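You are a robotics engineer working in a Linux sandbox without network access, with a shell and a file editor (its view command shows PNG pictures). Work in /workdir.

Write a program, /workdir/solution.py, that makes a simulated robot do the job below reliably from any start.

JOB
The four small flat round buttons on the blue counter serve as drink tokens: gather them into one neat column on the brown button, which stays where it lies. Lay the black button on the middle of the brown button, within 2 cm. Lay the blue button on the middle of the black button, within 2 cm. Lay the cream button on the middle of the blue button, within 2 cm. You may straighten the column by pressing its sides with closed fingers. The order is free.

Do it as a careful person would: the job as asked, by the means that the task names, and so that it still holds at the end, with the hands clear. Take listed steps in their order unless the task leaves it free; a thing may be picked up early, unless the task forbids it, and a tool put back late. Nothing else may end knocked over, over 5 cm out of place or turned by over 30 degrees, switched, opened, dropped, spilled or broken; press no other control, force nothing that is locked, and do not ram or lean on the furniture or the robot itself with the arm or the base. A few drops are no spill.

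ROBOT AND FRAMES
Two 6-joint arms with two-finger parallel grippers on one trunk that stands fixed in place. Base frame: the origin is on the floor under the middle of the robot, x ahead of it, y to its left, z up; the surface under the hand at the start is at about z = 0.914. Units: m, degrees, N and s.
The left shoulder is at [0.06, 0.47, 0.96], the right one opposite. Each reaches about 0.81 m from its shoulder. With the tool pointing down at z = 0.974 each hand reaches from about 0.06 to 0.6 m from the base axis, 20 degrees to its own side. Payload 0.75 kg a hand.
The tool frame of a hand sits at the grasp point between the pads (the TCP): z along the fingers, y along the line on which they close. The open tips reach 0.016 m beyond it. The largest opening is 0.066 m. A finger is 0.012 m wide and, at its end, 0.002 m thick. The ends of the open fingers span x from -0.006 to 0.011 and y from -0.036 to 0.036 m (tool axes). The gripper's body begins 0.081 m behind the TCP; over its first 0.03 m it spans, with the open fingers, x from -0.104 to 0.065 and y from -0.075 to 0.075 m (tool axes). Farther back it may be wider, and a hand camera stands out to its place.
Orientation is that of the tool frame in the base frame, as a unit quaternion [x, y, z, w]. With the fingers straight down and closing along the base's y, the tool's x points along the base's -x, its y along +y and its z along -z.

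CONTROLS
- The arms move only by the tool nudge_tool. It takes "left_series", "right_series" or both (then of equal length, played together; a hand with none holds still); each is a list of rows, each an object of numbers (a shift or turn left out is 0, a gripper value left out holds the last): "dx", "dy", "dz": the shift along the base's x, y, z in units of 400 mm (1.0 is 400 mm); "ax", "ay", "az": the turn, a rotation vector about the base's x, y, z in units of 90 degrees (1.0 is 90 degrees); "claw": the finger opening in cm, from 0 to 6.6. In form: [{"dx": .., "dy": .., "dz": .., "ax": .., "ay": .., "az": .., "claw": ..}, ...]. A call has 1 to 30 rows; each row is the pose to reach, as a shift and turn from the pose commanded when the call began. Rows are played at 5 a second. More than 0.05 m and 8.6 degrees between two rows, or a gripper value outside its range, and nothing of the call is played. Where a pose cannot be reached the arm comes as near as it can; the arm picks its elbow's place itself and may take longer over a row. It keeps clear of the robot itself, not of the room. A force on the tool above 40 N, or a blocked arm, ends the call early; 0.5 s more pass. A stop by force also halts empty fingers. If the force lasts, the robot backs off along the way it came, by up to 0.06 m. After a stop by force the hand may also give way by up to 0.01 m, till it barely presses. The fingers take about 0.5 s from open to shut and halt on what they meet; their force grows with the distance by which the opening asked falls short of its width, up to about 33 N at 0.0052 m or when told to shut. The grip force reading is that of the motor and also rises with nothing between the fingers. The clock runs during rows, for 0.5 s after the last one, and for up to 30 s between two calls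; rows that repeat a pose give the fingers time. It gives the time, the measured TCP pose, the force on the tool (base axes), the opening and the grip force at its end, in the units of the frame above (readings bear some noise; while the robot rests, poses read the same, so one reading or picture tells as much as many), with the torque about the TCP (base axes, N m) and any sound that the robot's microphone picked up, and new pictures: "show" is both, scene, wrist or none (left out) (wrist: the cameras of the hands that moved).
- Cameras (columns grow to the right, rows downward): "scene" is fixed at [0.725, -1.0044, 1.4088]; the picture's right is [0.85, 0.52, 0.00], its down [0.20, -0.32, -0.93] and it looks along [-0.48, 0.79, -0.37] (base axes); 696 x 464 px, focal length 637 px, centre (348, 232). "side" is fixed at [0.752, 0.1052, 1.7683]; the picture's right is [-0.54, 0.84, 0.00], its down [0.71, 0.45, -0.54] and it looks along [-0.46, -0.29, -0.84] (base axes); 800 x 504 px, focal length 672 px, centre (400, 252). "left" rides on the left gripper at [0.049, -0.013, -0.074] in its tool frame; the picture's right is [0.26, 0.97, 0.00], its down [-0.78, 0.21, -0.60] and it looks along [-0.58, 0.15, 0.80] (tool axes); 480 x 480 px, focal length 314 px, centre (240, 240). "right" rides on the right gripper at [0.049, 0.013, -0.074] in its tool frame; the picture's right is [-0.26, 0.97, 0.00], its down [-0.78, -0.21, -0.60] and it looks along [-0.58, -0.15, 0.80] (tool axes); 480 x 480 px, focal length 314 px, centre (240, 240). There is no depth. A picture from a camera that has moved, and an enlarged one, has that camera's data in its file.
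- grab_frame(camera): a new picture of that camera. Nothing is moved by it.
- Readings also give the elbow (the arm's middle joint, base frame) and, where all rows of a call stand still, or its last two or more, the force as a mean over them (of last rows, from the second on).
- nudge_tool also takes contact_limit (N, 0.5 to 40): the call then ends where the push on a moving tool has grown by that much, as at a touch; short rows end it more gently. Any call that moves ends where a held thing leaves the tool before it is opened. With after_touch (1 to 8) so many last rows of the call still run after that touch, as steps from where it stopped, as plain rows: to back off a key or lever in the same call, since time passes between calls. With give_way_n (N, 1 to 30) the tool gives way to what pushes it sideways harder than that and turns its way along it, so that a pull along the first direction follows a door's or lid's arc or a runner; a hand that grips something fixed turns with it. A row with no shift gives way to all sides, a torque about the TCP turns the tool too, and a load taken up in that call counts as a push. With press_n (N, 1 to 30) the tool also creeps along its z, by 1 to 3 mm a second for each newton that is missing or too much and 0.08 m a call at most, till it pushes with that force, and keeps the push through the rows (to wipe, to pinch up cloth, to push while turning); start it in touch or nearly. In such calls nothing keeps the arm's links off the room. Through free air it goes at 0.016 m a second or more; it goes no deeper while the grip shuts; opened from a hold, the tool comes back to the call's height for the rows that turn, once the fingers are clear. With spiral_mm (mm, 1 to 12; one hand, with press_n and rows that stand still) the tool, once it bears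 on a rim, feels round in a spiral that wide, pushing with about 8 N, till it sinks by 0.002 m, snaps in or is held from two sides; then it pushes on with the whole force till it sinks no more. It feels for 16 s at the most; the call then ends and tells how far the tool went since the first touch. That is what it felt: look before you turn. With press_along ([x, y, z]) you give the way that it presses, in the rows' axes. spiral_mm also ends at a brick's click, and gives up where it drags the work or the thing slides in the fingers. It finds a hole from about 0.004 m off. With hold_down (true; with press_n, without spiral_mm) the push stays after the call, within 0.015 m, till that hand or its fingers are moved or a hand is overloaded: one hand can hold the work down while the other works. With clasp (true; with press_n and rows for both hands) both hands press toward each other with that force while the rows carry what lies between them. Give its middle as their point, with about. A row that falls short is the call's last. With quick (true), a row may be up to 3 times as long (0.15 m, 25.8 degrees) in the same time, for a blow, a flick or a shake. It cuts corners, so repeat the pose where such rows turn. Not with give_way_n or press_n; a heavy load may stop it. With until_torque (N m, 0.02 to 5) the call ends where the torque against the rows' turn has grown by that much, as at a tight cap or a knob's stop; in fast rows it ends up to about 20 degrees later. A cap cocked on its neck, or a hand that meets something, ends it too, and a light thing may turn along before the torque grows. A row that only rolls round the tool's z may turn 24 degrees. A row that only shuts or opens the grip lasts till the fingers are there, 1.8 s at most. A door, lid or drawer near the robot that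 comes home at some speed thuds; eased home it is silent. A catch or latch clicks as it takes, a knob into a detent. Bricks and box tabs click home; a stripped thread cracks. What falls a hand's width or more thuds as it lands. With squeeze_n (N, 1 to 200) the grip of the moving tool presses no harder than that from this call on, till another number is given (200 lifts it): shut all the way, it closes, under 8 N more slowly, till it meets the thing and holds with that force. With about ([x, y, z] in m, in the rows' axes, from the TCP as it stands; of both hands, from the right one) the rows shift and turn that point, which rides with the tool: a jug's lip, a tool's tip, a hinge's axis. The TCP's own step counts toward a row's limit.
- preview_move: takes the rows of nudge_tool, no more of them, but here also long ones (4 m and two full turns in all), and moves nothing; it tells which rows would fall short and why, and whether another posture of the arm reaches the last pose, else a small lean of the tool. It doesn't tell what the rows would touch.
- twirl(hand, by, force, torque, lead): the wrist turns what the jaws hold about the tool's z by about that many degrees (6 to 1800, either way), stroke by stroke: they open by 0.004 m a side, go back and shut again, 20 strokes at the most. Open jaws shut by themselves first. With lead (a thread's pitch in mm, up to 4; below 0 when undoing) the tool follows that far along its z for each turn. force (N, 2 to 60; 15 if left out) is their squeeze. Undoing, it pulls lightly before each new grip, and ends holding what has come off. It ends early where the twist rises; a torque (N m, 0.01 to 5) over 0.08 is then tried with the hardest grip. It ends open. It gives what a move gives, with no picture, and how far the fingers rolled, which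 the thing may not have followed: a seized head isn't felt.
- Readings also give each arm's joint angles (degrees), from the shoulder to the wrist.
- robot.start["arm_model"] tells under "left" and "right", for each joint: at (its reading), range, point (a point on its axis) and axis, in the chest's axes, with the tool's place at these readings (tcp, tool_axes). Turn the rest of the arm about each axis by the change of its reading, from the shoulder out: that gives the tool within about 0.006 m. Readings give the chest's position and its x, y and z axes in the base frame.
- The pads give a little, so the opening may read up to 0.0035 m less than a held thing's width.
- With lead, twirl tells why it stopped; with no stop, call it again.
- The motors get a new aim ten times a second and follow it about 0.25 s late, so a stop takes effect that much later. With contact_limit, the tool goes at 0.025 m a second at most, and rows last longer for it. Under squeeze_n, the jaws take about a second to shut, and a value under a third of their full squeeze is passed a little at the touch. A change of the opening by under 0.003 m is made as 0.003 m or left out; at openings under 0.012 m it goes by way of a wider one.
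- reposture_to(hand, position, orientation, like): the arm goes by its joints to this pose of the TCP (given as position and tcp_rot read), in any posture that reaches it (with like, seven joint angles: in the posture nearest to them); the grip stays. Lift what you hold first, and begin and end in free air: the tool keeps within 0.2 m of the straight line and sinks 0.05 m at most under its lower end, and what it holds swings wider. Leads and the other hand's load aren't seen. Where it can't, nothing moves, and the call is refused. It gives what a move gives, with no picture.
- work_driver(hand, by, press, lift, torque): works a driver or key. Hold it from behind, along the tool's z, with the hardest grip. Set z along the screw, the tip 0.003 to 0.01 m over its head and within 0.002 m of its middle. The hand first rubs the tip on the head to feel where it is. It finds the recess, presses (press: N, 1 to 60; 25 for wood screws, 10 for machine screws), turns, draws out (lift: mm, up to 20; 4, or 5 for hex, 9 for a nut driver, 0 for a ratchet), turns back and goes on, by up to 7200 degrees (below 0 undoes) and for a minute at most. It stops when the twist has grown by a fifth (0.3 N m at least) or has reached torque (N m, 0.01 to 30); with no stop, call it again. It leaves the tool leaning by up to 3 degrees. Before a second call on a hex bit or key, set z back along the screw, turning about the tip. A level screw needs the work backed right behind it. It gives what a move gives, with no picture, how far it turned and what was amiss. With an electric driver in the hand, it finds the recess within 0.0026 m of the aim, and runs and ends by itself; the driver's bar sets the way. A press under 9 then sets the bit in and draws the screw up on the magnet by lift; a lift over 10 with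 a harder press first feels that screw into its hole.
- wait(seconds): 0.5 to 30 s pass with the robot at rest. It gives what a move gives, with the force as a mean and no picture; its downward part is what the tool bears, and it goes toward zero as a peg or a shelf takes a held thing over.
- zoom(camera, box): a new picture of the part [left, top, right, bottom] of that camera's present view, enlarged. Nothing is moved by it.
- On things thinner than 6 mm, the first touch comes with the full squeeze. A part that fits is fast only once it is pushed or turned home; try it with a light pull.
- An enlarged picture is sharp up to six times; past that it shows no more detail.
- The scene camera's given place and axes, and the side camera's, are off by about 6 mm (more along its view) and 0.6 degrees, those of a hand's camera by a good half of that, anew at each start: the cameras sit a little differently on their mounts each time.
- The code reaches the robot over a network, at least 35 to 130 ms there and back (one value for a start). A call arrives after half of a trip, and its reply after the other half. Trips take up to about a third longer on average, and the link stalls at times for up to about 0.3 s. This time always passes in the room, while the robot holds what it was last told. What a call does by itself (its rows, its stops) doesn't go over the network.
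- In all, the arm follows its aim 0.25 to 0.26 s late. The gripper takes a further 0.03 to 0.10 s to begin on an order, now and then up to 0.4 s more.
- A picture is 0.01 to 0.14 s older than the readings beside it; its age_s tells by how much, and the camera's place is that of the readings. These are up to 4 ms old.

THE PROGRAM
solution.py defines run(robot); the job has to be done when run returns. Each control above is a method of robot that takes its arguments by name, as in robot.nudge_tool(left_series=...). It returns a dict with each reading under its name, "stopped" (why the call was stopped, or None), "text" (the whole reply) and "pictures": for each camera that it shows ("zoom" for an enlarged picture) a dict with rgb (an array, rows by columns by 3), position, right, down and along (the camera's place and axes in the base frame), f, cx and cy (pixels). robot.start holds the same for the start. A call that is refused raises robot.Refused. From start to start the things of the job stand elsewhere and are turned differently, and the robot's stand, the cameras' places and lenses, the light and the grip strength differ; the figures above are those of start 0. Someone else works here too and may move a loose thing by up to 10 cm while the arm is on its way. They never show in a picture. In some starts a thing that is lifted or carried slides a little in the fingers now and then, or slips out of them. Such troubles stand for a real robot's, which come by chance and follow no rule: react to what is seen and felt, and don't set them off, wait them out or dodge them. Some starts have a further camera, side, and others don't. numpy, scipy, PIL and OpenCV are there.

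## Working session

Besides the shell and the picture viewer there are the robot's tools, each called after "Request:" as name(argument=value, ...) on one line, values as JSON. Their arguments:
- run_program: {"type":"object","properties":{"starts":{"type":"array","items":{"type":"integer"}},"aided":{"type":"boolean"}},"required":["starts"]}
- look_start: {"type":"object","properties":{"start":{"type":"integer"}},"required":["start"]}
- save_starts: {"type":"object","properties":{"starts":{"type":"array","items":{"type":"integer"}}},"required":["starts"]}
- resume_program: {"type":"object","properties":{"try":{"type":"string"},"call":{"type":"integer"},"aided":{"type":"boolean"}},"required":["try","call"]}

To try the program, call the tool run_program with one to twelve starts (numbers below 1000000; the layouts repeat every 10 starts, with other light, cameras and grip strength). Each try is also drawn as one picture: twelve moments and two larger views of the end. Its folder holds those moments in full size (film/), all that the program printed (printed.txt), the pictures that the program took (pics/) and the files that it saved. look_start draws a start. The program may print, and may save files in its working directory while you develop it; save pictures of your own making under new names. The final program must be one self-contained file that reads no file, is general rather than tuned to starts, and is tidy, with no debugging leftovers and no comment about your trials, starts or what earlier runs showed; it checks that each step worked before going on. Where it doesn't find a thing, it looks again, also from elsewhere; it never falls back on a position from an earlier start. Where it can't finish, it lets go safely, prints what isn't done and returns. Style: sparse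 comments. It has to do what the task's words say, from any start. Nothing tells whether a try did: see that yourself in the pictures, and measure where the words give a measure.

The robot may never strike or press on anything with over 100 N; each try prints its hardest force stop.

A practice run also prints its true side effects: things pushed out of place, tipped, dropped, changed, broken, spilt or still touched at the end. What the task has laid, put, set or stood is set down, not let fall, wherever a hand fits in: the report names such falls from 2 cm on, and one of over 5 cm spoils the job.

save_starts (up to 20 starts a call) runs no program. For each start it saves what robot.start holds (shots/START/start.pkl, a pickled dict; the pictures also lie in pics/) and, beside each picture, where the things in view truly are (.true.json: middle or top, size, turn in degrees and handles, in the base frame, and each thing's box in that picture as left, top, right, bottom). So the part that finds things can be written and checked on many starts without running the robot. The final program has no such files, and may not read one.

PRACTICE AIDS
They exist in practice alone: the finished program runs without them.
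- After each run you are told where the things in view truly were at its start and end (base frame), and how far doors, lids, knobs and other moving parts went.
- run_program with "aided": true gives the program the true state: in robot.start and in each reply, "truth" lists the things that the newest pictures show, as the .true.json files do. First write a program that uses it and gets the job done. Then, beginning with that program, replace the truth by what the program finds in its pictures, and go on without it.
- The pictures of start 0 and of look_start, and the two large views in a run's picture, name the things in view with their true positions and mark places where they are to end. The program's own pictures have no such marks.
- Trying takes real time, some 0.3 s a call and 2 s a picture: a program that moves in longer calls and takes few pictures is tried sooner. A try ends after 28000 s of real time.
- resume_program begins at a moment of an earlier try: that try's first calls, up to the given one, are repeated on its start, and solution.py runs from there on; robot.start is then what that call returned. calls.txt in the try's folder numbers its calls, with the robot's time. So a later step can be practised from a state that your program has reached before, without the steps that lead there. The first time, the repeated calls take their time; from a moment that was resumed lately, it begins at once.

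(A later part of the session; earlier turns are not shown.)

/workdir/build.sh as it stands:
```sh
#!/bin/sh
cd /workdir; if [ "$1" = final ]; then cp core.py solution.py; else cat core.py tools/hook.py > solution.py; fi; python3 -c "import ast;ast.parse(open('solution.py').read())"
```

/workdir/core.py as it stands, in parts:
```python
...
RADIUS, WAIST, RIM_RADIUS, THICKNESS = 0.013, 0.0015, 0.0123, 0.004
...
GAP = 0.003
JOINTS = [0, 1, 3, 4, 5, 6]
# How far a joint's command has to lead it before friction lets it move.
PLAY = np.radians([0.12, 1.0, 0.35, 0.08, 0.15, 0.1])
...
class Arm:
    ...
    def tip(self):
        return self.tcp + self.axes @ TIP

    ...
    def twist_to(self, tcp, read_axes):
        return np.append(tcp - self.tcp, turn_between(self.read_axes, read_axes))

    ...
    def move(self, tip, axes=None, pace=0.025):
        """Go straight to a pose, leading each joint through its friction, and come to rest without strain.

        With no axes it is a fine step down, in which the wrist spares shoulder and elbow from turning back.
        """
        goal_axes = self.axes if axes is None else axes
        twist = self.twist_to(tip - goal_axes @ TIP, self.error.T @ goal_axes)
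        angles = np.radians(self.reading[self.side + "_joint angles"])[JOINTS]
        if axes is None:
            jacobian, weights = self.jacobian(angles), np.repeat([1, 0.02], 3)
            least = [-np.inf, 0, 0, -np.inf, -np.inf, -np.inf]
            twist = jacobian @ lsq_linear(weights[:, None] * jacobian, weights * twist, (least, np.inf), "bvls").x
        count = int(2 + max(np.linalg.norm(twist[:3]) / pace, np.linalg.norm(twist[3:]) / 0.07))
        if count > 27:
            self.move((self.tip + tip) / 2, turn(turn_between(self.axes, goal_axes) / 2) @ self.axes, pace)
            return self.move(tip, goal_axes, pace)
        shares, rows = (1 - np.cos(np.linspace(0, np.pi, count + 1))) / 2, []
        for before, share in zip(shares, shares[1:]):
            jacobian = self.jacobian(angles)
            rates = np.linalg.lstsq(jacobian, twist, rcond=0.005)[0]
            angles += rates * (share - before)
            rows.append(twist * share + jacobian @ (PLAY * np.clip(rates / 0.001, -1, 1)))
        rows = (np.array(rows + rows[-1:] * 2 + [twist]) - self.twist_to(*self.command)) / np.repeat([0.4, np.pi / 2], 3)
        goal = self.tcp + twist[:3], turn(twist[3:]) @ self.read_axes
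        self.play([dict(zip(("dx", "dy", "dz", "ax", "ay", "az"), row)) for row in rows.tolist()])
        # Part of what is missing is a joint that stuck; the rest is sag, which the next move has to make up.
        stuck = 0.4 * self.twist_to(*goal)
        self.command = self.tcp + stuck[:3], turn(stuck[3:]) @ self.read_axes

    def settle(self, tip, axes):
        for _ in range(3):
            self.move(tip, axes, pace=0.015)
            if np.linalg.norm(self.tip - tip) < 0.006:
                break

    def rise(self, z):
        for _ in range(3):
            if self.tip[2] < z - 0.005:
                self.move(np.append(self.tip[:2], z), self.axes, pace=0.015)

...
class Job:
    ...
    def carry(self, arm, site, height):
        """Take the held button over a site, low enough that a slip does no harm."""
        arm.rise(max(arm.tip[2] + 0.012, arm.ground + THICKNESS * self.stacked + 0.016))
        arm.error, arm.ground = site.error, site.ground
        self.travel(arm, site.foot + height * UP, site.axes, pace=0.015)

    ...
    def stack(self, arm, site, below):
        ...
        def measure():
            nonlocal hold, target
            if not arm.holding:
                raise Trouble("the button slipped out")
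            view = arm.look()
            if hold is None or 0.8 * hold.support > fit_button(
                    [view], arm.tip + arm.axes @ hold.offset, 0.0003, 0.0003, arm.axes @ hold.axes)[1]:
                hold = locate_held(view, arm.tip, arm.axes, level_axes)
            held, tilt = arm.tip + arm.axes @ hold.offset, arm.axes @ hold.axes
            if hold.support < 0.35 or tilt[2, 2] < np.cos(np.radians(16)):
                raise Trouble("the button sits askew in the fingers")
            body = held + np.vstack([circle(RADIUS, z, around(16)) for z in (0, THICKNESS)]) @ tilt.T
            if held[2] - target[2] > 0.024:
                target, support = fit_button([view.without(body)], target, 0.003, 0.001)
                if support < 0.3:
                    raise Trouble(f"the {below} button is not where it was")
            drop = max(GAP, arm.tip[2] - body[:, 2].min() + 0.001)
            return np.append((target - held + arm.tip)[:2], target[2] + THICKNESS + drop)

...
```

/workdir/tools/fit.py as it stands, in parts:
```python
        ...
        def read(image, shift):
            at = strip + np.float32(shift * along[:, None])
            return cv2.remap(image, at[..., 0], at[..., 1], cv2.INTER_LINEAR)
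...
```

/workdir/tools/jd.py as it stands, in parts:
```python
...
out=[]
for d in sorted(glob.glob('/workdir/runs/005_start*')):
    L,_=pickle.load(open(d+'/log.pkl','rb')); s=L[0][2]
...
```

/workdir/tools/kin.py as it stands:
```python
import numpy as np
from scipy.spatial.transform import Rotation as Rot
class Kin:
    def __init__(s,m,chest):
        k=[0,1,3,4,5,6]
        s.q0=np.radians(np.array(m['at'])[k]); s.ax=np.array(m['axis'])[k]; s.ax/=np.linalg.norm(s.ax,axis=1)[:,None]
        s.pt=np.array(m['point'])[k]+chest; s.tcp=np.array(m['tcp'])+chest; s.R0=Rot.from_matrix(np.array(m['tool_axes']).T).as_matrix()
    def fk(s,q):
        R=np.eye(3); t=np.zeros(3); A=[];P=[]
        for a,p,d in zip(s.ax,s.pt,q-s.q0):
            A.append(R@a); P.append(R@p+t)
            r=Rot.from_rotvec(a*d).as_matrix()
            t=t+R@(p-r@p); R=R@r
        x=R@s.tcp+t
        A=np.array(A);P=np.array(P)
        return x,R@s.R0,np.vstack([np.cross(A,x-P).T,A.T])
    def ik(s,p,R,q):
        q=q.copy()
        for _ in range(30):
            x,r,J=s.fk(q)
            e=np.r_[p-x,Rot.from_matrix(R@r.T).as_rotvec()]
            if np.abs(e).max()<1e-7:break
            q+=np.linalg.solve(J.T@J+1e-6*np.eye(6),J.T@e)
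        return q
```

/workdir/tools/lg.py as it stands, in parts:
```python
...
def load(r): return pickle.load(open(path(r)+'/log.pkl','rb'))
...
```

```bash
cd /workdir && sed -i "s#'/workdir/runs/005_start\*'#'/workdir/runs/%03d_start*'%int(sys.argv[1])#" tools/jd.py && python3 tools/jd.py 7 && python3 - <<'E'
import pickle,numpy as np
out=pickle.load(open('/workdir/tools/jd.pkl','rb'))
d,side,rec=[o for o in out if o[0]=='32' and o[1]=='left'][0]
p=None
for r in rec:
    if p is not None and 38<r['i']<116:
        want=np.degrees(r['qc']-p['qc']); got=np.degrees(r['q']-p['q']); lag=np.degrees(r['qc']-r['q']); lead=np.degrees(r['path'][-2]-r['qc']); 
        print(r['i'],'G' if r['grip'] else ' ','sh q%.0f got %5.2f lag %5.2f lead %5.2f |el got %5.2f lag %5.2f lead %5.2f |wr got %5.2f lag %5.2f'%(np.degrees(r['q'][1]),got[1],lag[1],lead[1],got[2],lag[2],lead[2],got[4],lag[4]))
    p=r
E
```

```text
39   sh q5 got 37.86 lag -0.20 lead  0.98 |el got -6.01 lag -0.17 lead -0.31 |wr got -58.75 lag -0.64
40 G sh q5 got -0.02 lag -0.18 lead  0.00 |el got  0.02 lag -0.19 lead  0.00 |wr got -0.07 lag -0.57
42   sh q10 got  4.83 lag -0.34 lead  1.01 |el got -0.02 lag  0.10 lead -0.38 |wr got -5.17 lag -0.75
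44   sh q12 got  1.52 lag -0.08 lead  1.03 |el got  2.78 lag -0.19 lead  0.31 |wr got -4.80 lag -0.51
46   sh q10 got -1.58 lag -0.40 lead -0.93 |el got -2.31 lag -0.34 lead -0.42 |wr got  3.72 lag  0.04
47   sh q29 got 19.06 lag -0.48 lead  0.99 |el got -37.02 lag -0.51 lead -0.38 |wr got 18.67 lag -0.24
49   sh q33 got  4.06 lag -0.58 lead  1.01 |el got -0.61 lag -0.27 lead -0.37 |wr got -3.75 lag -0.28
51   sh q34 got  1.12 lag -0.62 lead  1.02 |el got  3.36 lag -0.25 lead  0.30 |wr got -4.49 lag -0.39
54   sh q35 got  1.12 lag -0.45 lead  0.99 |el got  1.66 lag -1.00 lead  0.36 |wr got -2.80 lag  0.38
56   sh q36 got  0.61 lag -0.63 lead  0.98 |el got -0.09 lag -0.52 lead  0.06 |wr got -0.63 lag  0.16
58   sh q36 got -0.03 lag -0.54 lead  0.67 |el got  0.43 lag -0.45 lead  0.38 |wr got -0.43 lag  0.03
59   sh q36 got  0.02 lag -0.57 lead  0.49 |el got  0.04 lag -0.33 lead  0.38 |wr got -0.18 lag  0.02
60 G sh q36 got -0.01 lag -0.56 lead  0.00 |el got  0.01 lag -0.34 lead  0.00 |wr got -0.01 lag  0.03
61   sh q36 got -0.01 lag -1.50 lead -0.90 |el got -2.53 lag  0.19 lead -0.51 |wr got  2.95 lag -0.11
62   sh q36 got -0.06 lag -1.34 lead -0.89 |el got -1.01 lag  0.18 lead -0.54 |wr got  1.18 lag -0.22
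63   sh q11 got -25.15 lag -0.38 lead -0.95 |el got 36.65 lag -0.15 lead  0.28 |wr got -11.85 lag -0.19
65   sh q11 got  0.03 lag -0.47 lead  0.99 |el got  3.46 lag -0.44 lead  0.36 |wr got -2.87 lag -0.00
67   sh q12 got  1.13 lag -0.26 lead  0.99 |el got  0.02 lag -0.35 lead -0.35 |wr got -1.94 lag -0.03
69   sh q12 got  0.12 lag -0.03 lead  0.99 |el got  0.71 lag -0.66 lead  0.35 |wr got -1.03 lag  0.28
71   sh q12 got  0.38 lag  0.04 lead  1.00 |el got  0.36 lag -0.68 lead  0.34 |wr got -0.80 lag  0.17
72   sh q13 got  0.30 lag -0.14 lead  0.99 |el got  0.03 lag -0.64 lead -0.01 |wr got -0.17 lag  0.16
73 G sh q13 got  0.01 lag -0.15 lead  0.00 |el got -0.07 lag -0.58 lead  0.00 |wr got  0.12 lag  0.04
74   sh q10 got -3.27 lag -0.38 lead -0.92 |el got -4.56 lag -0.35 lead -0.43 |wr got  7.68 lag -0.22
75   sh q5 got -4.43 lag -0.51 lead -0.91 |el got -2.57 lag -0.29 lead -0.46 |wr got  7.37 lag  0.03
77   sh q9 got  4.22 lag -0.33 lead  1.01 |el got  0.79 lag -0.03 lead  0.32 |wr got -4.79 lag -0.34
79   sh q11 got  1.45 lag -0.24 lead  1.03 |el got  3.10 lag -0.07 lead  0.31 |wr got -4.67 lag -0.09
81   sh q10 got -0.96 lag -0.60 lead -0.94 |el got -1.78 lag -0.14 lead -0.42 |wr got  2.88 lag -0.06
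82   sh q15 got  5.42 lag -0.46 lead  0.99 |el got -23.66 lag  0.12 lead -0.35 |wr got 37.72 lag -0.79
84   sh q19 got  3.81 lag -0.51 lead  1.02 |el got  1.88 lag -0.32 lead  0.30 |wr got -5.85 lag -0.19
86   sh q20 got  1.26 lag -0.33 lead  1.02 |el got  2.14 lag -0.08 lead  0.32 |wr got -3.52 lag -0.56
88   sh q20 got  0.01 lag -1.08 lead -0.93 |el got -2.65 lag  0.29 lead -0.44 |wr got  3.10 lag -0.72
89   sh q19 got -1.30 lag -0.80 lead  0.98 |el got -6.02 lag  0.18 lead -0.35 |wr got  7.79 lag -0.26
91   sh q22 got  2.78 lag -0.19 lead  1.02 |el got  2.17 lag -0.44 lead  0.32 |wr got -4.96 lag -0.21
93   sh q22 got  0.64 lag -0.44 lead  1.03 |el got  4.33 lag -0.03 lead  0.30 |wr got -4.09 lag -0.35
96   sh q23 got  0.59 lag -0.16 lead  1.00 |el got  2.45 lag -0.69 lead  0.34 |wr got -3.06 lag  0.14
98   sh q23 got  0.20 lag  0.11 lead  1.00 |el got  0.59 lag -0.69 lead  0.34 |wr got -0.74 lag -0.19
100   sh q24 got  0.63 lag -0.20 lead  1.00 |el got -0.22 lag -0.35 lead -0.05 |wr got -0.40 lag -0.30
101   sh q24 got -0.02 lag -0.06 lead  1.01 |el got  0.39 lag -0.46 lead  0.33 |wr got -0.35 lag -0.29
102 G sh q24 got -0.11 lag  0.04 lead  0.00 |el got  0.02 lag -0.47 lead  0.00 |wr got -0.18 lag -0.11
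103   sh q23 got -0.42 lag -0.82 lead -0.93 |el got -2.52 lag -0.52 lead -0.44 |wr got  3.14 lag  0.21
104   sh q23 got -0.10 lag -0.72 lead -0.92 |el got -1.09 lag -0.25 lead -0.46 |wr got  1.16 lag -0.04
105   sh q21 got -2.08 lag -1.18 lead -0.91 |el got  0.89 lag  0.49 lead -0.50 |wr got -0.45 lag -0.65
107   sh q20 got -0.70 lag -0.91 lead -0.97 |el got  3.96 lag -0.00 lead  0.30 |wr got -3.33 lag -0.34
109   sh q20 got -0.05 lag -0.53 lead  0.99 |el got  1.01 lag -0.40 lead  0.36 |wr got -0.87 lag -0.43
111   sh q20 got  0.08 lag -0.20 lead  0.99 |el got -0.05 lag -0.13 lead -0.07 |wr got -0.57 lag -0.68
113   sh q21 got  0.19 lag -0.28 lead  1.00 |el got  0.45 lag -0.16 lead  0.34 |wr got -0.92 lag -0.40
114 G sh q21 got -0.02 lag -0.26 lead  0.00 |el got  0.06 lag -0.22 lead  0.00 |wr got -0.11 lag -0.30
115   sh q20 got -1.11 lag -0.91 lead -0.93 |el got -5.05 lag  0.12 lead -0.44 |wr got  6.42 lag -0.49
```

```bash
cd /workdir && python3 - <<'E'
s=open('core.py').read()
s=s.replace('''        rows = (np.array(rows + rows[-1:] * 2 + [twist]) - self.twist_to(*self.command)) / np.repeat([0.4, np.pi / 2], 3)
''','''        rows = (np.array(rows + rows[-1:] * 2 + [twist]) - self.twist_to(*self.command)) / ROW_UNITS
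''')
s=s.replace('''JOINTS = [0, 1, 3, 4, 5, 6]
''','''ROW_UNITS = np.repeat([0.4, np.pi / 2], 3)
JOINTS = [0, 1, 3, 4, 5, 6]
''')
s=s.replace('''        # Part of what is missing is a joint that stuck; the rest is sag, which the next move has to make up.
        stuck = 0.4 * self.twist_to(*goal)
''','''        # What a lift misses is friction; what other moves miss is mostly sag, which the next one has to make up.
        stuck = (1.0 if twist[2] > 0.008 else 0.4) * self.twist_to(*goal)
''')
s=s.replace('''        for _ in range(3):
            if self.tip[2] < z - 0.005:
                self.move(np.append(self.tip[:2], z), self.axes, pace=0.015)
''','''        for extra in (0.0, 0.008, 0.016):
            if self.tip[2] < z - 0.008:
                self.move(np.append(self.tip[:2], z + extra), self.axes, pace=0.015)
''')
s=s.replace("arm.rise(max(arm.tip[2] + 0.012, arm.ground + THICKNESS * self.stacked + 0.016))","arm.rise(max(arm.tip[2] + 0.015, arm.ground + THICKNESS * self.stacked + 0.02))")
s=s.replace("if held[2] - target[2] > 0.024:","if held[2] - target[2] > 0.019:")
open('core.py','w').write(s)
E
./build.sh
```

```text
(no output)
```

Request:
run_program(starts=[40,41,43,44,45,46,48])

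```text
start 40: the program ran to its end; ended at 287 s after 156 calls; force stops 0; side effects: none; picture: runs/008_start40/film.png
truly, at the start (base frame, m): coat button middle [0.445, -0.058, 0.916], turned 11.0 degrees; coat button middle [0.339, -0.034, 0.916], turned -119.0 degrees; coat button middle [0.426, 0.152, 0.916], turned -105.0 degrees; coat button middle [0.476, 0.028, 0.916], turned -112.0 degrees; cup of popcorn kernels middle [0.4, -0.79, 0.949], turned 90.0 degrees; snack bowl middle [0.39, -0.6, 0.94], turned 90.0 degrees; big popcorn bowl middle [0.462, -0.98, 0.974], turned 90.0 degrees; slow cooker heat dial middle [0.503, 0.33, 0.966], turned to 210.0 degrees (shut 210.0, open 0.0); tea towel middle [0.391, 0.38, 0.917], its own corners [[0.485, 0.518, 0.915], [0.48, 0.519, 0.917], [0.48, 0.509, 0.918], [0.483, 0.508, 0.919]], 27% lying open; small measuring beaker middle [0.4, -0.38, 0.952], turned 90.0 degrees; egg middle [0.67, -0.651, 0.948], turned -161.0 degrees; egg middle [0.703, -0.657, 0.981], turned -42.0 degrees; egg middle [0.702, -0.68, 0.949], turned 89.0 degrees; cereal bowl middle [0.7, -0.65, 0.948], turned 90.0 degrees; egg middle [0.701, -0.618, 0.954], turned -33.0 degrees; egg cooker start button middle [0.533, -0.388, 0.936], slid to -0.0 (shut 0.0, open 0.002)
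truly, at the end (base frame, m): coat button middle [0.338, -0.033, 0.92], turned 21.0 degrees; coat button middle [0.339, -0.034, 0.916], turned -119.0 degrees; coat button middle [0.338, -0.031, 0.924], turned -126.0 degrees; coat button middle [0.338, -0.033, 0.928], turned -127.0 degrees; small measuring beaker middle [0.4, -0.38, 0.952], turned 90.0 degrees; tea towel middle [0.391, 0.38, 0.917], its own corners [[0.485, 0.518, 0.915], [0.48, 0.519, 0.917], [0.48, 0.509, 0.918], [0.483, 0.508, 0.919]], 27% lying open; snack bowl middle [0.39, -0.6, 0.94], turned 90.0 degrees; egg middle [0.4, -0.24, 0.939], turned 90.0 degrees; slow cooker heat dial middle [0.503, 0.33, 0.966], turned to 210.0 degrees (shut 210.0, open 0.0); egg dish middle [0.4, -0.24, 0.925], turned 90.0 degrees; egg cooker start button middle [0.533, -0.388, 0.936], slid to -0.0 (shut 0.0, open 0.002); egg cooker lid middle [0.618, -0.4, 1.045], turned to -0.0 degrees (shut 0.0, open 100.0); slow cooker lid middle [0.633, 0.33, 1.119], turned -90.0 degrees; egg cooker middle [0.626, -0.4, 0.956], turned -90.0 degrees; slow cooker middle [0.633, 0.33, 1.004], turned -90.0 degrees; cup of popcorn kernels middle [0.4, -0.79, 0.949], turned 90.0 degrees
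truly, parts that move: slow cooker heat dial turns from 210 (shut) to 0 (open) degrees: 210 at the start, 210 to 210 on the way, 210 at the end; egg cooker start button slides from 0 (shut) to 2 (open) mm: -0 at the start, -0 to -0 on the way, -0 at the end; egg cooker lid turns from 0 (shut) to 100 (open) degrees: -0 at the start, -0 to -0 on the way, -0 at the end; soda maker sealing collar slides from 0 (shut) to 8 (open) mm: 0 at the start, 0 to 0 on the way, 0 at the end; soda maker gas button slides from 0 (shut) to 11 (open) mm: -0 at the start, -0 to -0 on the way, -0 at the end; canning drawer slides from 0 (shut) to 400 (open) mm: 0 at the start, 0 to 0 on the way, 0 at the end; linen top drawer slides from 0 (shut) to 400 (open) mm: -0 at the start, -0 to -0 on the way, -0 at the end
Done: the black, blue and cream buttons stand on the brown one.
calls 157 cpu 65

start 41: the program ran to its end; ended at 271 s after 154 calls; force stops 0; side effects: none; picture: runs/008_start41/film.png
truly, at the start (base frame, m): coat button middle [0.422, -0.067, 0.916], turned 115.0 degrees; coat button middle [0.328, 0.046, 0.916], turned -85.0 degrees; coat button middle [0.406, 0.182, 0.916], turned 112.0 degrees; coat button middle [0.482, 0.074, 0.916], turned -122.0 degrees; egg middle [0.4, -0.24, 0.939], turned 90.0 degrees; egg dish middle [0.4, -0.24, 0.925], turned 90.0 degrees; slow cooker heat dial middle [0.503, 0.33, 0.966], turned to 210.0 degrees (shut 210.0, open 0.0); tea towel middle [0.391, 0.38, 0.917], its own corners [[0.486, 0.518, 0.915], [0.48, 0.519, 0.917], [0.48, 0.509, 0.918], [0.483, 0.507, 0.919]], 27% lying open; small measuring beaker middle [0.4, -0.38, 0.952], turned 90.0 degrees; soda flask middle [0.625, -0.1,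 1.063], turned 90.0 degrees; soda maker sealing collar middle [0.613, -0.1, 1.208], slid to 0.0 (shut 0.0, open 0.008); slow cooker lid middle [0.633, 0.33, 1.119], turned -90.0 degrees; slow cooker middle [0.633, 0.33, 1.004], turned -90.0 degrees; canning drawer middle [0.513, -0.172, 0.76], slid to 0.0 (shut 0.0, open 0.4); linen top drawer middle [0.513, 0.311, 0.76], slid to -0.0 (shut 0.0, open 0.4); egg cooker start button middle [0.533, -0.388, 0.936], slid to -0.0 (shut 0.0, open 0.002)
truly, at the end (base frame, m): coat button middle [0.327, 0.045, 0.92], turned 129.0 degrees; coat button middle [0.328, 0.046, 0.916], turned -85.0 degrees; coat button middle [0.327, 0.045, 0.924], turned 98.0 degrees; coat button middle [0.325, 0.047, 0.928], turned -122.0 degrees; small measuring beaker middle [0.4, -0.38, 0.952], turned 90.0 degrees; tea towel middle [0.391, 0.38, 0.917], its own corners [[0.486, 0.518, 0.915], [0.48, 0.519, 0.917], [0.48, 0.509, 0.918], [0.483, 0.507, 0.919]], 27% lying open; snack bowl middle [0.39, -0.6, 0.94], turned 90.0 degrees; egg middle [0.4, -0.24, 0.939], turned 90.0 degrees; slow cooker heat dial middle [0.503, 0.33, 0.966], turned to 210.0 degrees (shut 210.0, open 0.0); egg dish middle [0.4, -0.24, 0.925], turned 90.0 degrees; egg cooker start button middle [0.533, -0.388, 0.936], slid to -0.0 (shut 0.0, open 0.002); egg cooker lid middle [0.618, -0.4, 1.045], turned to -0.0 degrees (shut 0.0, open 100.0); slow cooker lid middle [0.633, 0.33, 1.119], turned -90.0 degrees; egg cooker middle [0.626, -0.4, 0.956], turned -90.0 degrees; slow cooker middle [0.633, 0.33, 1.004], turned -90.0 degrees
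truly, parts that move: slow cooker heat dial turns from 210 (shut) to 0 (open) degrees: 210 at the start, 210 to 210 on the way, 210 at the end; soda maker sealing collar slides from 0 (shut) to 8 (open) mm: 0 at the start, 0 to 0 on the way, 0 at the end; canning drawer slides from 0 (shut) to 400 (open) mm: 0 at the start, 0 to 0 on the way, 0 at the end; linen top drawer slides from 0 (shut) to 400 (open) mm: -0 at the start, -0 to -0 on the way, -0 at the end; egg cooker start button slides from 0 (shut) to 2 (open) mm: -0 at the start, -0 to -0 on the way, -0 at the end; egg cooker lid turns from 0 (shut) to 100 (open) degrees: -0 at the start, -0 to -0 on the way, -0 at the end
Done: the black, blue and cream buttons stand on the brown one.
calls 155 cpu 66

start 43: the program ran to its end; ended at 316 s after 162 calls; force stops 0; side effects: none; picture: runs/008_start43/film.png
truly, at the start (base frame, m): coat button middle [0.45, -0.135, 0.916], turned -105.0 degrees; coat button middle [0.312, 0.023, 0.916], turned -74.0 degrees; coat button middle [0.438, 0.106, 0.916], turned 167.0 degrees; coat button middle [0.468, 0.004, 0.916], turned -111.0 degrees; cup of popcorn kernels middle [0.4, -0.79, 0.949], turned 90.0 degrees; snack bowl middle [0.39, -0.6, 0.94], turned 90.0 degrees; big popcorn bowl middle [0.462, -0.98, 0.974], turned 90.0 degrees; tub drawer middle [0.513, -0.655, 0.76], slid to 0.0 (shut 0.0, open 0.4); tea towel middle [0.391, 0.38, 0.917], its own corners [[0.486, 0.518, 0.915], [0.48, 0.519, 0.917], [0.48, 0.509, 0.918], [0.483, 0.507, 0.919]], 27% lying open; small measuring beaker middle [0.4, -0.38, 0.952], turned 90.0 degrees; egg middle [0.669, -0.651, 0.948], turned -161.0 degrees; egg middle [0.4, -0.24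, 0.939], turned 90.0 degrees; egg dish middle [0.4, -0.24, 0.925], turned 90.0 degrees; popcorn popper switch middle [0.594, -0.972, 0.944], slid to 0.0 (shut 0.0, open 0.016); egg middle [0.703, -0.657, 0.981], turned -42.0 degrees; egg middle [0.702, -0.68, 0.949], turned 89.0 degrees
truly, at the end (base frame, m): coat button middle [0.313, 0.022, 0.92], turned -68.0 degrees; coat button middle [0.312, 0.023, 0.916], turned -74.0 degrees; coat button middle [0.313, 0.026, 0.924], turned 103.0 degrees; coat button middle [0.313, 0.025, 0.928], turned -79.0 degrees; small measuring beaker middle [0.4, -0.38, 0.952], turned 90.0 degrees; tea towel middle [0.391, 0.38, 0.917], its own corners [[0.486, 0.518, 0.915], [0.48, 0.519, 0.917], [0.48, 0.509, 0.918], [0.483, 0.507, 0.919]], 27% lying open; snack bowl middle [0.39, -0.6, 0.94], turned 90.0 degrees; egg middle [0.4, -0.24, 0.939], turned 90.0 degrees; egg dish middle [0.4, -0.24, 0.925], turned 90.0 degrees; egg cooker start button middle [0.533, -0.388, 0.936], slid to -0.0 (shut 0.0, open 0.002); egg cooker lid middle [0.618, -0.4, 1.045], turned to -0.0 degrees (shut 0.0, open 100.0); egg cooker middle [0.626, -0.4, 0.956], turned -90.0 degrees; cup of popcorn kernels middle [0.4, -0.79, 0.949], turned 90.0 degrees
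truly, parts that move: tub drawer slides from 0 (shut) to 400 (open) mm: 0 at the start, 0 to 0 on the way, 0 at the end; popcorn popper switch slides from 0 (shut) to 16 (open) mm: 0 at the start, 0 to 0 on the way, 0 at the end; egg cooker start button slides from 0 (shut) to 2 (open) mm: -0 at the start, -0 to -0 on the way, -0 at the end; egg cooker lid turns from 0 (shut) to 100 (open) degrees: -0 at the start, -0 to -0 on the way, -0 at the end; slow cooker heat dial turns from 210 (shut) to 0 (open) degrees: 210 at the start, 210 to 210 on the way, 210 at the end; soda maker sealing collar slides from 0 (shut) to 8 (open) mm: 0 at the start, 0 to 0 on the way, 0 at the end; canning drawer slides from 0 (shut) to 400 (open) mm: 0 at the start, 0 to 0 on the way, 0 at the end; linen top drawer slides from 0 (shut) to 400 (open) mm: -0 at the start, -0 to -0 on the way, -0 at the end
Done: the black, blue and cream buttons stand on the brown one.
calls 163 cpu 71

start 44: the program ran to its end; ended at 400 s after 227 calls; force stops 0; side effects: none; picture: runs/008_start44/film.png
truly, at the start (base frame, m): coat button middle [0.456, 0.003, 0.916], turned -133.0 degrees; coat button middle [0.422, 0.12, 0.916], turned 130.0 degrees; coat button middle [0.481, 0.231, 0.916], turned 28.0 degrees; coat button middle [0.576, 0.122, 0.916], turned -61.0 degrees; cup of popcorn kernels middle [0.4, -0.69, 0.949], turned 90.0 degrees; snack bowl middle [0.39, -0.5, 0.94], turned 90.0 degrees; slow cooker heat dial middle [0.503, 0.43, 0.966], turned to 210.0 degrees (shut 210.0, open 0.0); big popcorn bowl middle [0.462, -0.88, 0.974], turned 90.0 degrees; tea towel middle [0.391, 0.48, 0.917], its own corners [[0.486, 0.618, 0.915], [0.48, 0.619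, 0.917], [0.48, 0.609, 0.918], [0.483, 0.607, 0.919]], 27% lying open; slow cooker lid middle [0.633, 0.43, 1.119], turned -90.0 degrees; slow cooker middle [0.633, 0.43, 1.004], turned -90.0 degrees; egg middle [0.669, -0.551, 0.948], turned -161.0 degrees; tub drawer middle [0.513, -0.555, 0.76], slid to 0.0 (shut 0.0, open 0.4); egg middle [0.703, -0.557, 0.981], turned -42.0 degrees; egg middle [0.702, -0.58, 0.949], turned 89.0 degrees; cereal bowl middle [0.7, -0.55, 0.948], turned 90.0 degrees
truly, at the end (base frame, m): coat button middle [0.421, 0.122, 0.92], turned -125.0 degrees; coat button middle [0.422, 0.12, 0.916], turned 130.0 degrees; coat button middle [0.421, 0.122, 0.924], turned -90.0 degrees; coat button middle [0.421, 0.123, 0.928], turned -48.0 degrees; snack bowl middle [0.39, -0.5, 0.94], turned 90.0 degrees; tea towel middle [0.391, 0.48, 0.917], its own corners [[0.486, 0.618, 0.915], [0.48, 0.619, 0.917], [0.48, 0.609, 0.918], [0.483, 0.607, 0.919]], 27% lying open; small measuring beaker middle [0.4, -0.28, 0.952], turned 90.0 degrees; cup of popcorn kernels middle [0.4, -0.69, 0.949], turned 90.0 degrees; egg cooker start button middle [0.533, -0.288, 0.936], slid to -0.0 (shut 0.0, open 0.002); slow cooker lid middle [0.633, 0.43, 1.119], turned -90.0 degrees; egg middle [0.4, -0.14, 0.939], turned 90.0 degrees; egg cooker lid middle [0.618, -0.3, 1.045], turned to -0.0 degrees (shut 0.0, open 100.0); egg dish middle [0.4, -0.14, 0.925], turned 90.0 degrees; slow cooker middle [0.633, 0.43, 1.004], turned -90.0 degrees; egg cooker middle [0.626, -0.3, 0.956], turned -90.0 degrees; linen top drawer middle [0.513, 0.411, 0.76], slid to -0.0 (shut 0.0, open 0.4)
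truly, parts that move: slow cooker heat dial turns from 210 (shut) to 0 (open) degrees: 210 at the start, 210 to 210 on the way, 210 at the end; tub drawer slides from 0 (shut) to 400 (open) mm: 0 at the start, 0 to 0 on the way, 0 at the end; popcorn popper hood turns from 0 (shut) to 100 (open) degrees: -0 at the start, -0 to -0 on the way, -0 at the end; egg cooker start button slides from 0 (shut) to 2 (open) mm: -0 at the start, -0 to -0 on the way, -0 at the end; egg cooker lid turns from 0 (shut) to 100 (open) degrees: -0 at the start, -0 to -0 on the way, -0 at the end; soda maker sealing collar slides from 0 (shut) to 8 (open) mm: 0 at the start, 0 to 0 on the way, 0 at the end; soda maker gas button slides from 0 (shut) to 11 (open) mm: -0 at the start, -0 to -0 on the way, -0 at the end; linen top drawer slides from 0 (shut) to 400 (open) mm: -0 at the start, -0 to -0 on the way, -0 at the end
Looking again: the left arm was stopped: stopped in row 4 (left hand): the held thing left the tool; the commanded pose is now the measured one.
Looking again: the blue button is not where it was.
Done: the black, blue and cream buttons stand on the brown one.
calls 228 cpu 106

start 45: the program ran to its end; ended at 716 s after 346 calls; force stops 0; side effects: none; picture: runs/008_start45/film.png
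truly, at the start (base frame, m): coat button middle [0.465, -0.097, 0.916], turned 79.0 degrees; coat button middle [0.397, -0.028, 0.916], turned -36.0 degrees; coat button middle [0.456, 0.102, 0.916], turned -59.0 degrees; coat button middle [0.489, -0.022, 0.916], turned 146.0 degrees; snack bowl middle [0.39, -0.7, 0.94], turned 90.0 degrees; cup of popcorn kernels middle [0.4, -0.89, 0.949], turned 90.0 degrees; tea towel middle [0.391, 0.28, 0.917], its own corners [[0.485, 0.418, 0.915], [0.48, 0.419, 0.917], [0.48, 0.409, 0.918], [0.483, 0.408, 0.919]], 27% lying open; slow cooker heat dial middle [0.503, 0.23, 0.966], turned to 210.0 degrees (shut 210.0, open 0.0); small measuring beaker middle [0.4, -0.48, 0.952], turned 90.0 degrees; egg cooker start button middle [0.533, -0.488, 0.936], slid to -0.0 (shut 0.0, open 0.002); slow cooker lid middle [0.633, 0.23, 1.119], turned -90.0 degrees; egg cooker lid middle [0.618, -0.5, 1.045], turned to -0.0 degrees (shut 0.0, open 100.0); egg middle [0.67, -0.751, 0.948], turned -161.0 degrees; slow cooker middle [0.633, 0.23, 1.004], turned -90.0 degrees; tub drawer middle [0.513, -0.755, 0.76], slid to 0.0 (shut 0.0, open 0.4); linen top drawer middle [0.513, 0.211, 0.76], slid to -0.0 (shut 0.0, open 0.4)
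truly, at the end (base frame, m): coat button middle [0.396, -0.03, 0.92], turned 87.0 degrees; coat button middle [0.397, -0.028, 0.916], turned -36.0 degrees; coat button middle [0.395, -0.031, 0.924], turned -53.0 degrees; coat button middle [0.66, 0.071, 0.916], turned -59.0 degrees; small measuring beaker middle [0.4, -0.48, 0.952], turned 90.0 degrees; egg middle [0.4, -0.34, 0.939], turned 90.0 degrees; egg dish middle [0.4, -0.34, 0.925], turned 90.0 degrees; tea towel middle [0.391, 0.28, 0.917], its own corners [[0.485, 0.418, 0.915], [0.48, 0.419, 0.917], [0.48, 0.409, 0.918], [0.483, 0.408, 0.919]], 27% lying open; egg cooker start button middle [0.533, -0.488, 0.936], slid to -0.0 (shut 0.0, open 0.002); slow cooker heat dial middle [0.503, 0.23, 0.966], turned to 210.0 degrees (shut 210.0, open 0.0); snack bowl middle [0.39, -0.7, 0.94], turned 90.0 degrees; egg cooker lid middle [0.618, -0.5, 1.045], turned to -0.0 degrees (shut 0.0, open 100.0); egg cooker middle [0.626, -0.5, 0.956], turned -90.0 degrees; slow cooker lid middle [0.633, 0.23, 1.119], turned -90.0 degrees; soda maker sealing collar middle [0.613, -0.2, 1.208], slid to 0.0 (shut 0.0, open 0.008); soda flask middle [0.625, -0.2, 1.063], turned 90.0 degrees
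truly, parts that move: slow cooker heat dial turns from 210 (shut) to 0 (open) degrees: 210 at the start, 210 to 210 on the way, 210 at the end; egg cooker start button slides from 0 (shut) to 2 (open) mm: -0 at the start, -0 to -0 on the way, -0 at the end; egg cooker lid turns from 0 (shut) to 100 (open) degrees: -0 at the start, -0 to -0 on the way, -0 at the end; tub drawer slides from 0 (shut) to 400 (open) mm: 0 at the start, 0 to 0 on the way, 0 at the end; linen top drawer slides from 0 (shut) to 400 (open) mm: -0 at the start, -0 to -0 on the way, -0 at the end; soda maker sealing collar slides from 0 (shut) to 8 (open) mm: 0 at the start, 0 to 0 on the way, 0 at the end; soda maker gas button slides from 0 (shut) to 11 (open) mm: -0 at the start, -0 to -0 on the way, -0 at the end; canning drawer slides from 0 (shut) to 400 (open) mm: 0 at the start, 0 to 0 on the way, 0 at the end
Looking again: the right arm was stopped: stopped in row 7 (right hand): the held thing left the tool; the commanded pose is now the measured one.
Looking again: the cream button is not where it was.
Looking again: the cream button is out of reach.
Looking again: the cream button is out of reach.
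Looking again: the cream button is out of reach.
Looking again: the cream button is out of reach.
Looking again: the cream button is out of reach.
Looking again: the cream button is out of reach.
Not done: these buttons are not on the column: cream
calls 347 cpu 258

start 46: the program ran to its end; ended at 340 s after 200 calls; force stops 0; side effects: none; picture: runs/008_start46/film.png
truly, at the start (base frame, m): coat button middle [0.47, -0.008, 0.916], turned -21.0 degrees; coat button middle [0.375, 0.033, 0.916], turned 145.0 degrees; coat button middle [0.463, 0.157, 0.916], turned -104.0 degrees; coat button middle [0.553, 0.089, 0.916], turned -107.0 degrees; egg middle [0.4, -0.24, 0.939], turned 90.0 degrees; egg dish middle [0.4, -0.24, 0.925], turned 90.0 degrees; slow cooker heat dial middle [0.503, 0.33, 0.966], turned to 210.0 degrees (shut 210.0, open 0.0); tea towel middle [0.391, 0.38, 0.917], its own corners [[0.486, 0.518, 0.915], [0.48, 0.519, 0.917], [0.48, 0.509, 0.918], [0.483, 0.507, 0.919]], 27% lying open; soda flask middle [0.625, -0.1, 1.063], turned 90.0 degrees; small measuring beaker middle [0.4, -0.38, 0.952], turned 90.0 degrees; soda maker sealing collar middle [0.613, -0.1, 1.208], slid to 0.0 (shut 0.0, open 0.008); slow cooker lid middle [0.633, 0.33, 1.119], turned -90.0 degrees; slow cooker middle [0.633, 0.33, 1.004], turned -90.0 degrees; linen top drawer middle [0.513, 0.311, 0.76], slid to -0.0 (shut 0.0, open 0.4); canning drawer middle [0.513, -0.172, 0.76], slid to 0.0 (shut 0.0, open 0.4); egg cooker start button middle [0.533, -0.388, 0.936], slid to -0.0 (shut 0.0, open 0.002)
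truly, at the end (base frame, m): coat button middle [0.373, 0.031, 0.92], turned -5.0 degrees; coat button middle [0.375, 0.032, 0.916], turned 145.0 degrees; coat button middle [0.373, 0.032, 0.924], turned -150.0 degrees; coat button middle [0.372, 0.032, 0.928], turned -17.0 degrees; small measuring beaker middle [0.4, -0.38, 0.952], turned 90.0 degrees; tea towel middle [0.391, 0.38, 0.917], its own corners [[0.486, 0.518, 0.915], [0.48, 0.519, 0.917], [0.48, 0.509, 0.918], [0.483, 0.507, 0.919]], 27% lying open; snack bowl middle [0.39, -0.6, 0.94], turned 90.0 degrees; slow cooker heat dial middle [0.503, 0.33, 0.966], turned to 210.0 degrees (shut 210.0, open 0.0); egg middle [0.4, -0.24, 0.939], turned 90.0 degrees; egg dish middle [0.4, -0.24, 0.925], turned 90.0 degrees; egg cooker start button middle [0.533, -0.388, 0.936], slid to -0.0 (shut 0.0, open 0.002); egg cooker lid middle [0.618, -0.4, 1.045], turned to -0.0 degrees (shut 0.0, open 100.0); slow cooker lid middle [0.633, 0.33, 1.119], turned -90.0 degrees; slow cooker middle [0.633, 0.33, 1.004], turned -90.0 degrees; egg cooker middle [0.626, -0.4, 0.956], turned -90.0 degrees; cup of popcorn kernels middle [0.4, -0.79, 0.949], turned 90.0 degrees
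truly, parts that move: slow cooker heat dial turns from 210 (shut) to 0 (open) degrees: 210 at the start, 210 to 210 on the way, 210 at the end; soda maker sealing collar slides from 0 (shut) to 8 (open) mm: 0 at the start, 0 to 0 on the way, 0 at the end; linen top drawer slides from 0 (shut) to 400 (open) mm: -0 at the start, -0 to -0 on the way, -0 at the end; canning drawer slides from 0 (shut) to 400 (open) mm: 0 at the start, 0 to 0 on the way, 0 at the end; egg cooker start button slides from 0 (shut) to 2 (open) mm: -0 at the start, -0 to -0 on the way, -0 at the end; soda maker gas button slides from 0 (shut) to 11 (open) mm: -0 at the start, -0 to -0 on the way, -0 at the end; egg cooker lid turns from 0 (shut) to 100 (open) degrees: -0 at the start, -0 to -0 on the way, -0 at the end
Looking again: the left arm was stopped: stopped in row 10 (left hand): the held thing left the tool; the commanded pose is now the measured one.
Looking again: the cream button has moved.
Done: the black, blue and cream buttons stand on the brown one.
calls 201 cpu 80

start 48: the program ran to its end; ended at 270 s after 158 calls; force stops 0; side effects: none; picture: runs/008_start48/film.png
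truly, at the start (base frame, m): coat button middle [0.427, 0.002, 0.916], turned 14.0 degrees; coat button middle [0.38, 0.178, 0.916], turned 52.0 degrees; coat button middle [0.479, 0.197, 0.916], turned 118.0 degrees; coat button middle [0.516, 0.103, 0.916], turned 36.0 degrees; cup of popcorn kernels middle [0.4, -0.69, 0.949], turned 90.0 degrees; snack bowl middle [0.39, -0.5, 0.94], turned 90.0 degrees; big popcorn bowl middle [0.462, -0.88, 0.974], turned 90.0 degrees; slow cooker heat dial middle [0.503, 0.43, 0.966], turned to 210.0 degrees (shut 210.0, open 0.0); tea towel middle [0.391, 0.48, 0.917], its own corners [[0.486, 0.618, 0.915], [0.48, 0.619, 0.917], [0.48, 0.609, 0.918], [0.483, 0.607, 0.919]], 27% lying open; egg middle [0.669, -0.551, 0.948], turned -161.0 degrees; popcorn popper switch middle [0.594, -0.872, 0.944], slid to 0.0 (shut 0.0, open 0.016); tub drawer middle [0.513, -0.555, 0.76], slid to 0.0 (shut 0.0, open 0.4); egg middle [0.703, -0.557, 0.981], turned -42.0 degrees; egg middle [0.702, -0.58, 0.949], turned 89.0 degrees; cereal bowl middle [0.7, -0.55, 0.948], turned 90.0 degrees; slow cooker lid middle [0.633, 0.43, 1.119], turned -90.0 degrees
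truly, at the end (base frame, m): coat button middle [0.379, 0.179, 0.92], turned 24.0 degrees; coat button middle [0.38, 0.178, 0.916], turned 52.0 degrees; coat button middle [0.378, 0.18, 0.924], turned 125.0 degrees; coat button middle [0.375, 0.183, 0.928], turned 30.0 degrees; snack bowl middle [0.39, -0.5, 0.94], turned 90.0 degrees; tea towel middle [0.391, 0.48, 0.917], its own corners [[0.486, 0.618, 0.915], [0.48, 0.619, 0.917], [0.48, 0.609, 0.918], [0.483, 0.607, 0.919]], 27% lying open; small measuring beaker middle [0.4, -0.28, 0.952], turned 90.0 degrees; slow cooker heat dial middle [0.503, 0.43, 0.966], turned to 210.0 degrees (shut 210.0, open 0.0); cup of popcorn kernels middle [0.4, -0.69, 0.949], turned 90.0 degrees; egg cooker start button middle [0.533, -0.288, 0.936], slid to -0.0 (shut 0.0, open 0.002); slow cooker lid middle [0.633, 0.43, 1.119], turned -90.0 degrees; egg middle [0.4, -0.14, 0.939], turned 90.0 degrees; egg cooker lid middle [0.618, -0.3, 1.045], turned to -0.0 degrees (shut 0.0, open 100.0); egg dish middle [0.4, -0.14, 0.925], turned 90.0 degrees; slow cooker middle [0.633, 0.43, 1.004], turned -90.0 degrees; egg cooker middle [0.626, -0.3, 0.956], turned -90.0 degrees
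truly, parts that move: slow cooker heat dial turns from 210 (shut) to 0 (open) degrees: 210 at the start, 210 to 210 on the way, 210 at the end; popcorn popper switch slides from 0 (shut) to 16 (open) mm: 0 at the start, 0 to 0 on the way, 0 at the end; tub drawer slides from 0 (shut) to 400 (open) mm: 0 at the start, 0 to 0 on the way, 0 at the end; popcorn popper hood turns from 0 (shut) to 100 (open) degrees: -0 at the start, -0 to -0 on the way, -0 at the end; egg cooker start button slides from 0 (shut) to 2 (open) mm: -0 at the start, -0 to -0 on the way, -0 at the end; egg cooker lid turns from 0 (shut) to 100 (open) degrees: -0 at the start, -0 to -0 on the way, -0 at the end; soda maker sealing collar slides from 0 (shut) to 8 (open) mm: 0 at the start, 0 to 0 on the way, 0 at the end; soda maker gas button slides from 0 (shut) to 11 (open) mm: -0 at the start, -0 to -0 on the way, -0 at the end
Done: the black, blue and cream buttons stand on the brown one.
calls 159 cpu 70
```

```bash
cd /workdir; python3 tools/tab.py 8 | cut -c1-190; for s in 44 45 46; do echo == $s; grep -B9 -A3 -m1 'held thing' runs/008_start$s/trace.txt | cut -c1-140; done
```

```text
008_start40 []
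   r black lean 20 pinch n4 z2.4 w0.0244 | lay n5 gap 4.6 top 28 [0.4,-0.2,-1.8]t0/1.24 shift ahead -0.0 side 1.2 z 4.2
   l blue  lean 20 pinch n3 z0.7 w0.0229 | lay n6 gap 2.0 top 32 [2.1,-0.2,-2.0]t0/0.79 shift ahead -1.0 side 0.8 z 4.1
   l cream lean 30 pinch n3 z1.3 w0.0229 | lay n6 gap 2.7 top 34 [1.6,-0.2,-1.2]t0/0.85 shift ahead -1.4 side -0.1 z 4.8
   Fmax 23
008_start41 []
   r black lean 20 pinch n3 z1.0 w0.023 | lay n5 gap 3.4 top 29 [1.6,-0.1,-2.0]t0/0.76 shift ahead -1.3 side 0.2 z 4.0
   l blue  lean 20 pinch n4 z-0.1 w0.023 | lay n5 gap 3.3 top 33 [2.1,0.4,-0.2]t0/1.06 shift ahead -0.4 side 0.3 z 3.5
   l cream lean 20 pinch n3 z0.5 w0.0229 | lay n6 gap 3.2 top 40 [-3.0,0.2,-0.5]t0/0.70 shift ahead -2.0 side -0.2 z 4.8
   Fmax 19
008_start43 []
   r black lean 20 pinch n4 z1.4 w0.0244 | lay n4 gap 2.1 top 27 [1.1,-0.2,-1.8]t0/0.69 shift ahead -0.9 side -1.8 z 2.9
   l blue  lean 20 pinch n3 z-0.0 w0.0238 | lay n5 gap 2.4 top 36 [1.7,-0.7,-1.9]t0/0.86 [1.3,-1.0,-1.2]t0/0.60 shift ahead -1.3 side 1.1 z 4.0
   r cream lean 20 pinch n4 z1.0 w0.0231 | lay n7 gap 3.1 top 43 [2.6,-0.1,-1.0]t0/0.63 shift ahead -1.7 side 0.7 z 6.7
   Fmax 25
008_start44 ['! move the left arm was stopped: stopped in row 4 (left hand): the hel', '! inspect the blue button is not where it was']
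   l black lean 30 pinch n3 z0.4 w0.0243 | lay n6 gap 3.0 top 35 [2.2,0.2,-1.1]t0/1.04 shift ahead -1.9 side 0.2 z 3.7
   l black lean 20 pinch n3 z0.5 w0.0243 | lay n4 gap 80.4 top 88 [1.8,0.0,-0.3]t0/0.98 shift ahead -0.3 side 0.4 z 0.4
   l blue  lean 15 pinch n3 z0.3 w0.0243 | lay n5 gap 3.5 top 31 [1.6,0.1,-0.3]t0/0.84 shift ahead 0.2 side -0.1 z 3.5
   l cream lean 30 pinch n3 z0.1 w0.023 | lay n6 gap 2.7 top 45 [3.2,0.8,0.2]t0/0.94 shift ahead -0.4 side 0.6 z 3.3
   Fmax 23
008_start45 ['! move the right arm was stopped: stopped in row 7 (right hand): the h', '! inspect the cream button is not where it was']
   r black lean 20 pinch n3 z0.7 w0.0236 | lay n7 gap 4.1 top 31 [2.1,0.4,-1.6]t0/0.93 shift ahead -2.5 side -0.4 z 2.9
   r blue  lean 40 pinch n3 z0.7 w0.0226 | lay n6 gap 3.4 top 41 [2.0,0.3,-1.9]t0/1.16 shift ahead -2.1 side -0.6 z 4.2
   r blue  lean 35 pinch n3 z1.2 w0.0242 | lay n2 gap 78.6 top 90  shift ahead -0.1 side -1.5 z 0.3
   Fmax 26
008_start46 ['! move the left arm was stopped: stopped in row 10 (left hand): the he', '! inspect the cream button has moved']
   r black lean 30 pinch n5 z0.8 w0.0232 | lay n8 gap 4.0 top 27 [4.7,-0.4,-1.5]t0/0.72 shift ahead -2.1 side 1.1 z 3.4
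   l blue  lean 25 pinch n4 z0.7 w0.0243 | lay n5 gap 2.0 top 31 [0.9,0.4,-1.8]t0/0.81 shift ahead -0.1 side -0.2 z 4.9
   l blue  lean 20 pinch n4 z2.9 w0.024 | lay n4 gap 77.7 top 89  shift ahead -1.4 side -1.6 z 0.8
   l cream lean 30 pinch n4 z1.7 w0.0243 | lay n6 gap 1.1 top 38 [1.1,0.4,-1.6]t0/0.71 shift ahead -1.0 side -0.2 z 4.4
   Fmax 21
008_start48 []
   l black lean 25 pinch n3 z2.9 w0.023 | lay n7 gap 3.3 top 38 [1.9,0.2,-2.2]t0/1.00 shift ahead -1.9 side -0.2 z 4.8
   l blue  lean 20 pinch n3 z0.0 w0.0232 | lay n5 gap 2.7 top 39 [-1.4,-0.3,-0.2]t0/0.85 shift ahead -0.7 side -0.3 z 4.0
   l cream lean 25 pinch n3 z0.8 w0.023 | lay n7 gap 3.7 top 47 [5.5,0.0,0.2]t-4/0.55 shift ahead -4.7 side 0.0 z 4.4
   Fmax 16
== 44
  fit 93 [482.9,231.9,-0.6] d [-0.1,-0.0,-0.2] s 0.92
94 t170 l to [481.9,232.1,4.4] err [-0.9,0.1,0.4]  F [-2.9,1.0,-4.4] w 0.0421
  fit 95 [483.3,231.7,-0.7] d [0.4,-0.1,-0.1] s 0.83
96 t172 l to [482.3,232.0,-0.0] err [-0.3,0.4,0.2]  F [-1.0,0.6,-1.4] w 0.0421
97 grip 0 0.0243 [482.0,232.4,0.5] F [-1.7,1.4,0.3]
98 t175 l to [482.0,232.4,28.0] err [0.3,-0.6,-0.7] [-0.0,0.0,0.1] F [-1.5,1.2,-4.2] w 0.0243
99 t178 l to [422.6,122.4,34.5] err [0.5,0.5,-1.8] [0.2,0.3,-0.0] F [0.8,-0.8,-0.3] w 0.0243
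  held [1.8,0.0,-0.3] tilt 0 s 0.98
  fit 100 [422.7,122.5,1.7] d [0.1,0.2,-0.1] s 0.91
  ! move the left arm was stopped: stopped in row 4 (left hand): the held thing left the tool; the commanded pose is now the measured one
102 t183 l to [422.5,123.5,50.0] err [-0.3,-0.1,-4.2] [0.4,0.3,0.0] F [-4.5,3.4,-5.4] w 0.0
103 t185 l to [408.3,136.4,90.0] err [0.2,-1.3,-1.9] [-0.0,0.4,0.2] F [5.0,-4.6,1.3] w 0.0
104 grip 4.2 0.0418 [408.4,134.7,87.9] F [-1.2,-0.1,-1.3]
== 45
  seen {'cream': [493.4,-28.0,0.7]}
INSPECTED right cream [493.4,-28.0,0.7] lean 30 yaw 45
  fit 131 [493.0,-28.3,0.4] d [-0.4,-0.4,-0.0] s 1.14
132 t237 r to [492.3,-29.0,11.4] err [-0.5,-1.4,-0.8] [-0.1,0.1,0.2] F [-10.6,-9.1,-5.0] w 0.0418
  fit 133 [493.3,-28.3,-0.0] d [0.2,0.1,-0.4] s 1.11
134 t239 r to [492.6,-29.0,4.6] err [-0.4,-1.0,-0.3]  F [-5.8,-6.3,-2.0] w 0.0418
  fit 135 [493.6,-28.3,0.1] d [0.4,0.0,0.1] s 1.06
136 t242 r to [492.9,-29.0,0.7] err [0.8,0.0,0.3]  F [1.3,0.7,0.9] w 0.0418
137 grip 0 0.0242 [493.6,-28.8,1.2] F [-2.6,-1.2,0.2]
  ! move the right arm was stopped: stopped in row 7 (right hand): the held thing left the tool; the commanded pose is now the measured one
139 t248 r to [495.0,-26.5,50.0] err [1.2,0.6,-2.1] [-0.1,-0.0,0.1] F [9.4,7.9,2.8] w 0.0
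140 t250 r to [387.5,-52.2,90.0] err [1.8,1.4,0.1] [-0.2,0.1,0.0] F [4.1,4.5,-0.8] w 0.0
141 grip 4.2 0.0418 [389.2,-50.8,90.2] F [3.1,2.8,-1.3]
== 46
137 t240 l to [554.5,92.7,9.3] err [-1.1,1.2,2.2] [0.2,-0.1,0.2] F [-9.4,8.9,-2.5] w 0.0424
  fit 138 [555.8,92.8,-3.4] d [0.3,0.2,-0.2] s 0.73
139 t242 l to [554.9,92.9,4.7] err [-0.0,-0.8,0.7]  F [6.4,-7.4,2.4] w 0.0424
  fit 140 [556.0,93.0,-3.2] d [0.2,0.2,0.3] s 0.78
141 t244 l to [555.0,93.2,0.5] err [-0.9,-0.3,1.3]  F [-8.3,8.6,-1.2] w 0.0424
142 t245 l to [555.0,93.2,0.5] err [0.1,-0.3,1.6]  F [-11.9,11.3,-2.9] w 0.0424
143 grip 0 0.024 [555.4,92.4,2.9] F [-12.3,10.9,-0.3]
144 t248 l to [555.4,92.4,32.0] err [1.2,-0.6,-8.3] [0.5,0.4,-0.0] F [3.8,-4.4,-2.8] w 0.024
145 t250 l to [556.6,91.7,40.0] err [2.4,-0.7,-2.8] [0.0,0.1,-0.0] F [5.0,-5.1,1.2] w 0.024
  ! move the left arm was stopped: stopped in row 10 (left hand): the held thing left the tool; the commanded pose is now the measured one
147 t255 l to [430.8,53.6,50.0] err [0.1,-0.6,-4.5] [0.3,0.4,-0.0] F [-1.3,1.3,-3.8] w 0.0
148 t258 l to [364.9,50.3,90.0] err [1.1,-0.3,-1.3] [0.1,0.6,-0.1] F [-6.8,10.2,-6.9] w 0.0
149 grip 4.2 0.0416 [366.4,50.2,89.0] F [-1.6,3.7,-2.2]
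```

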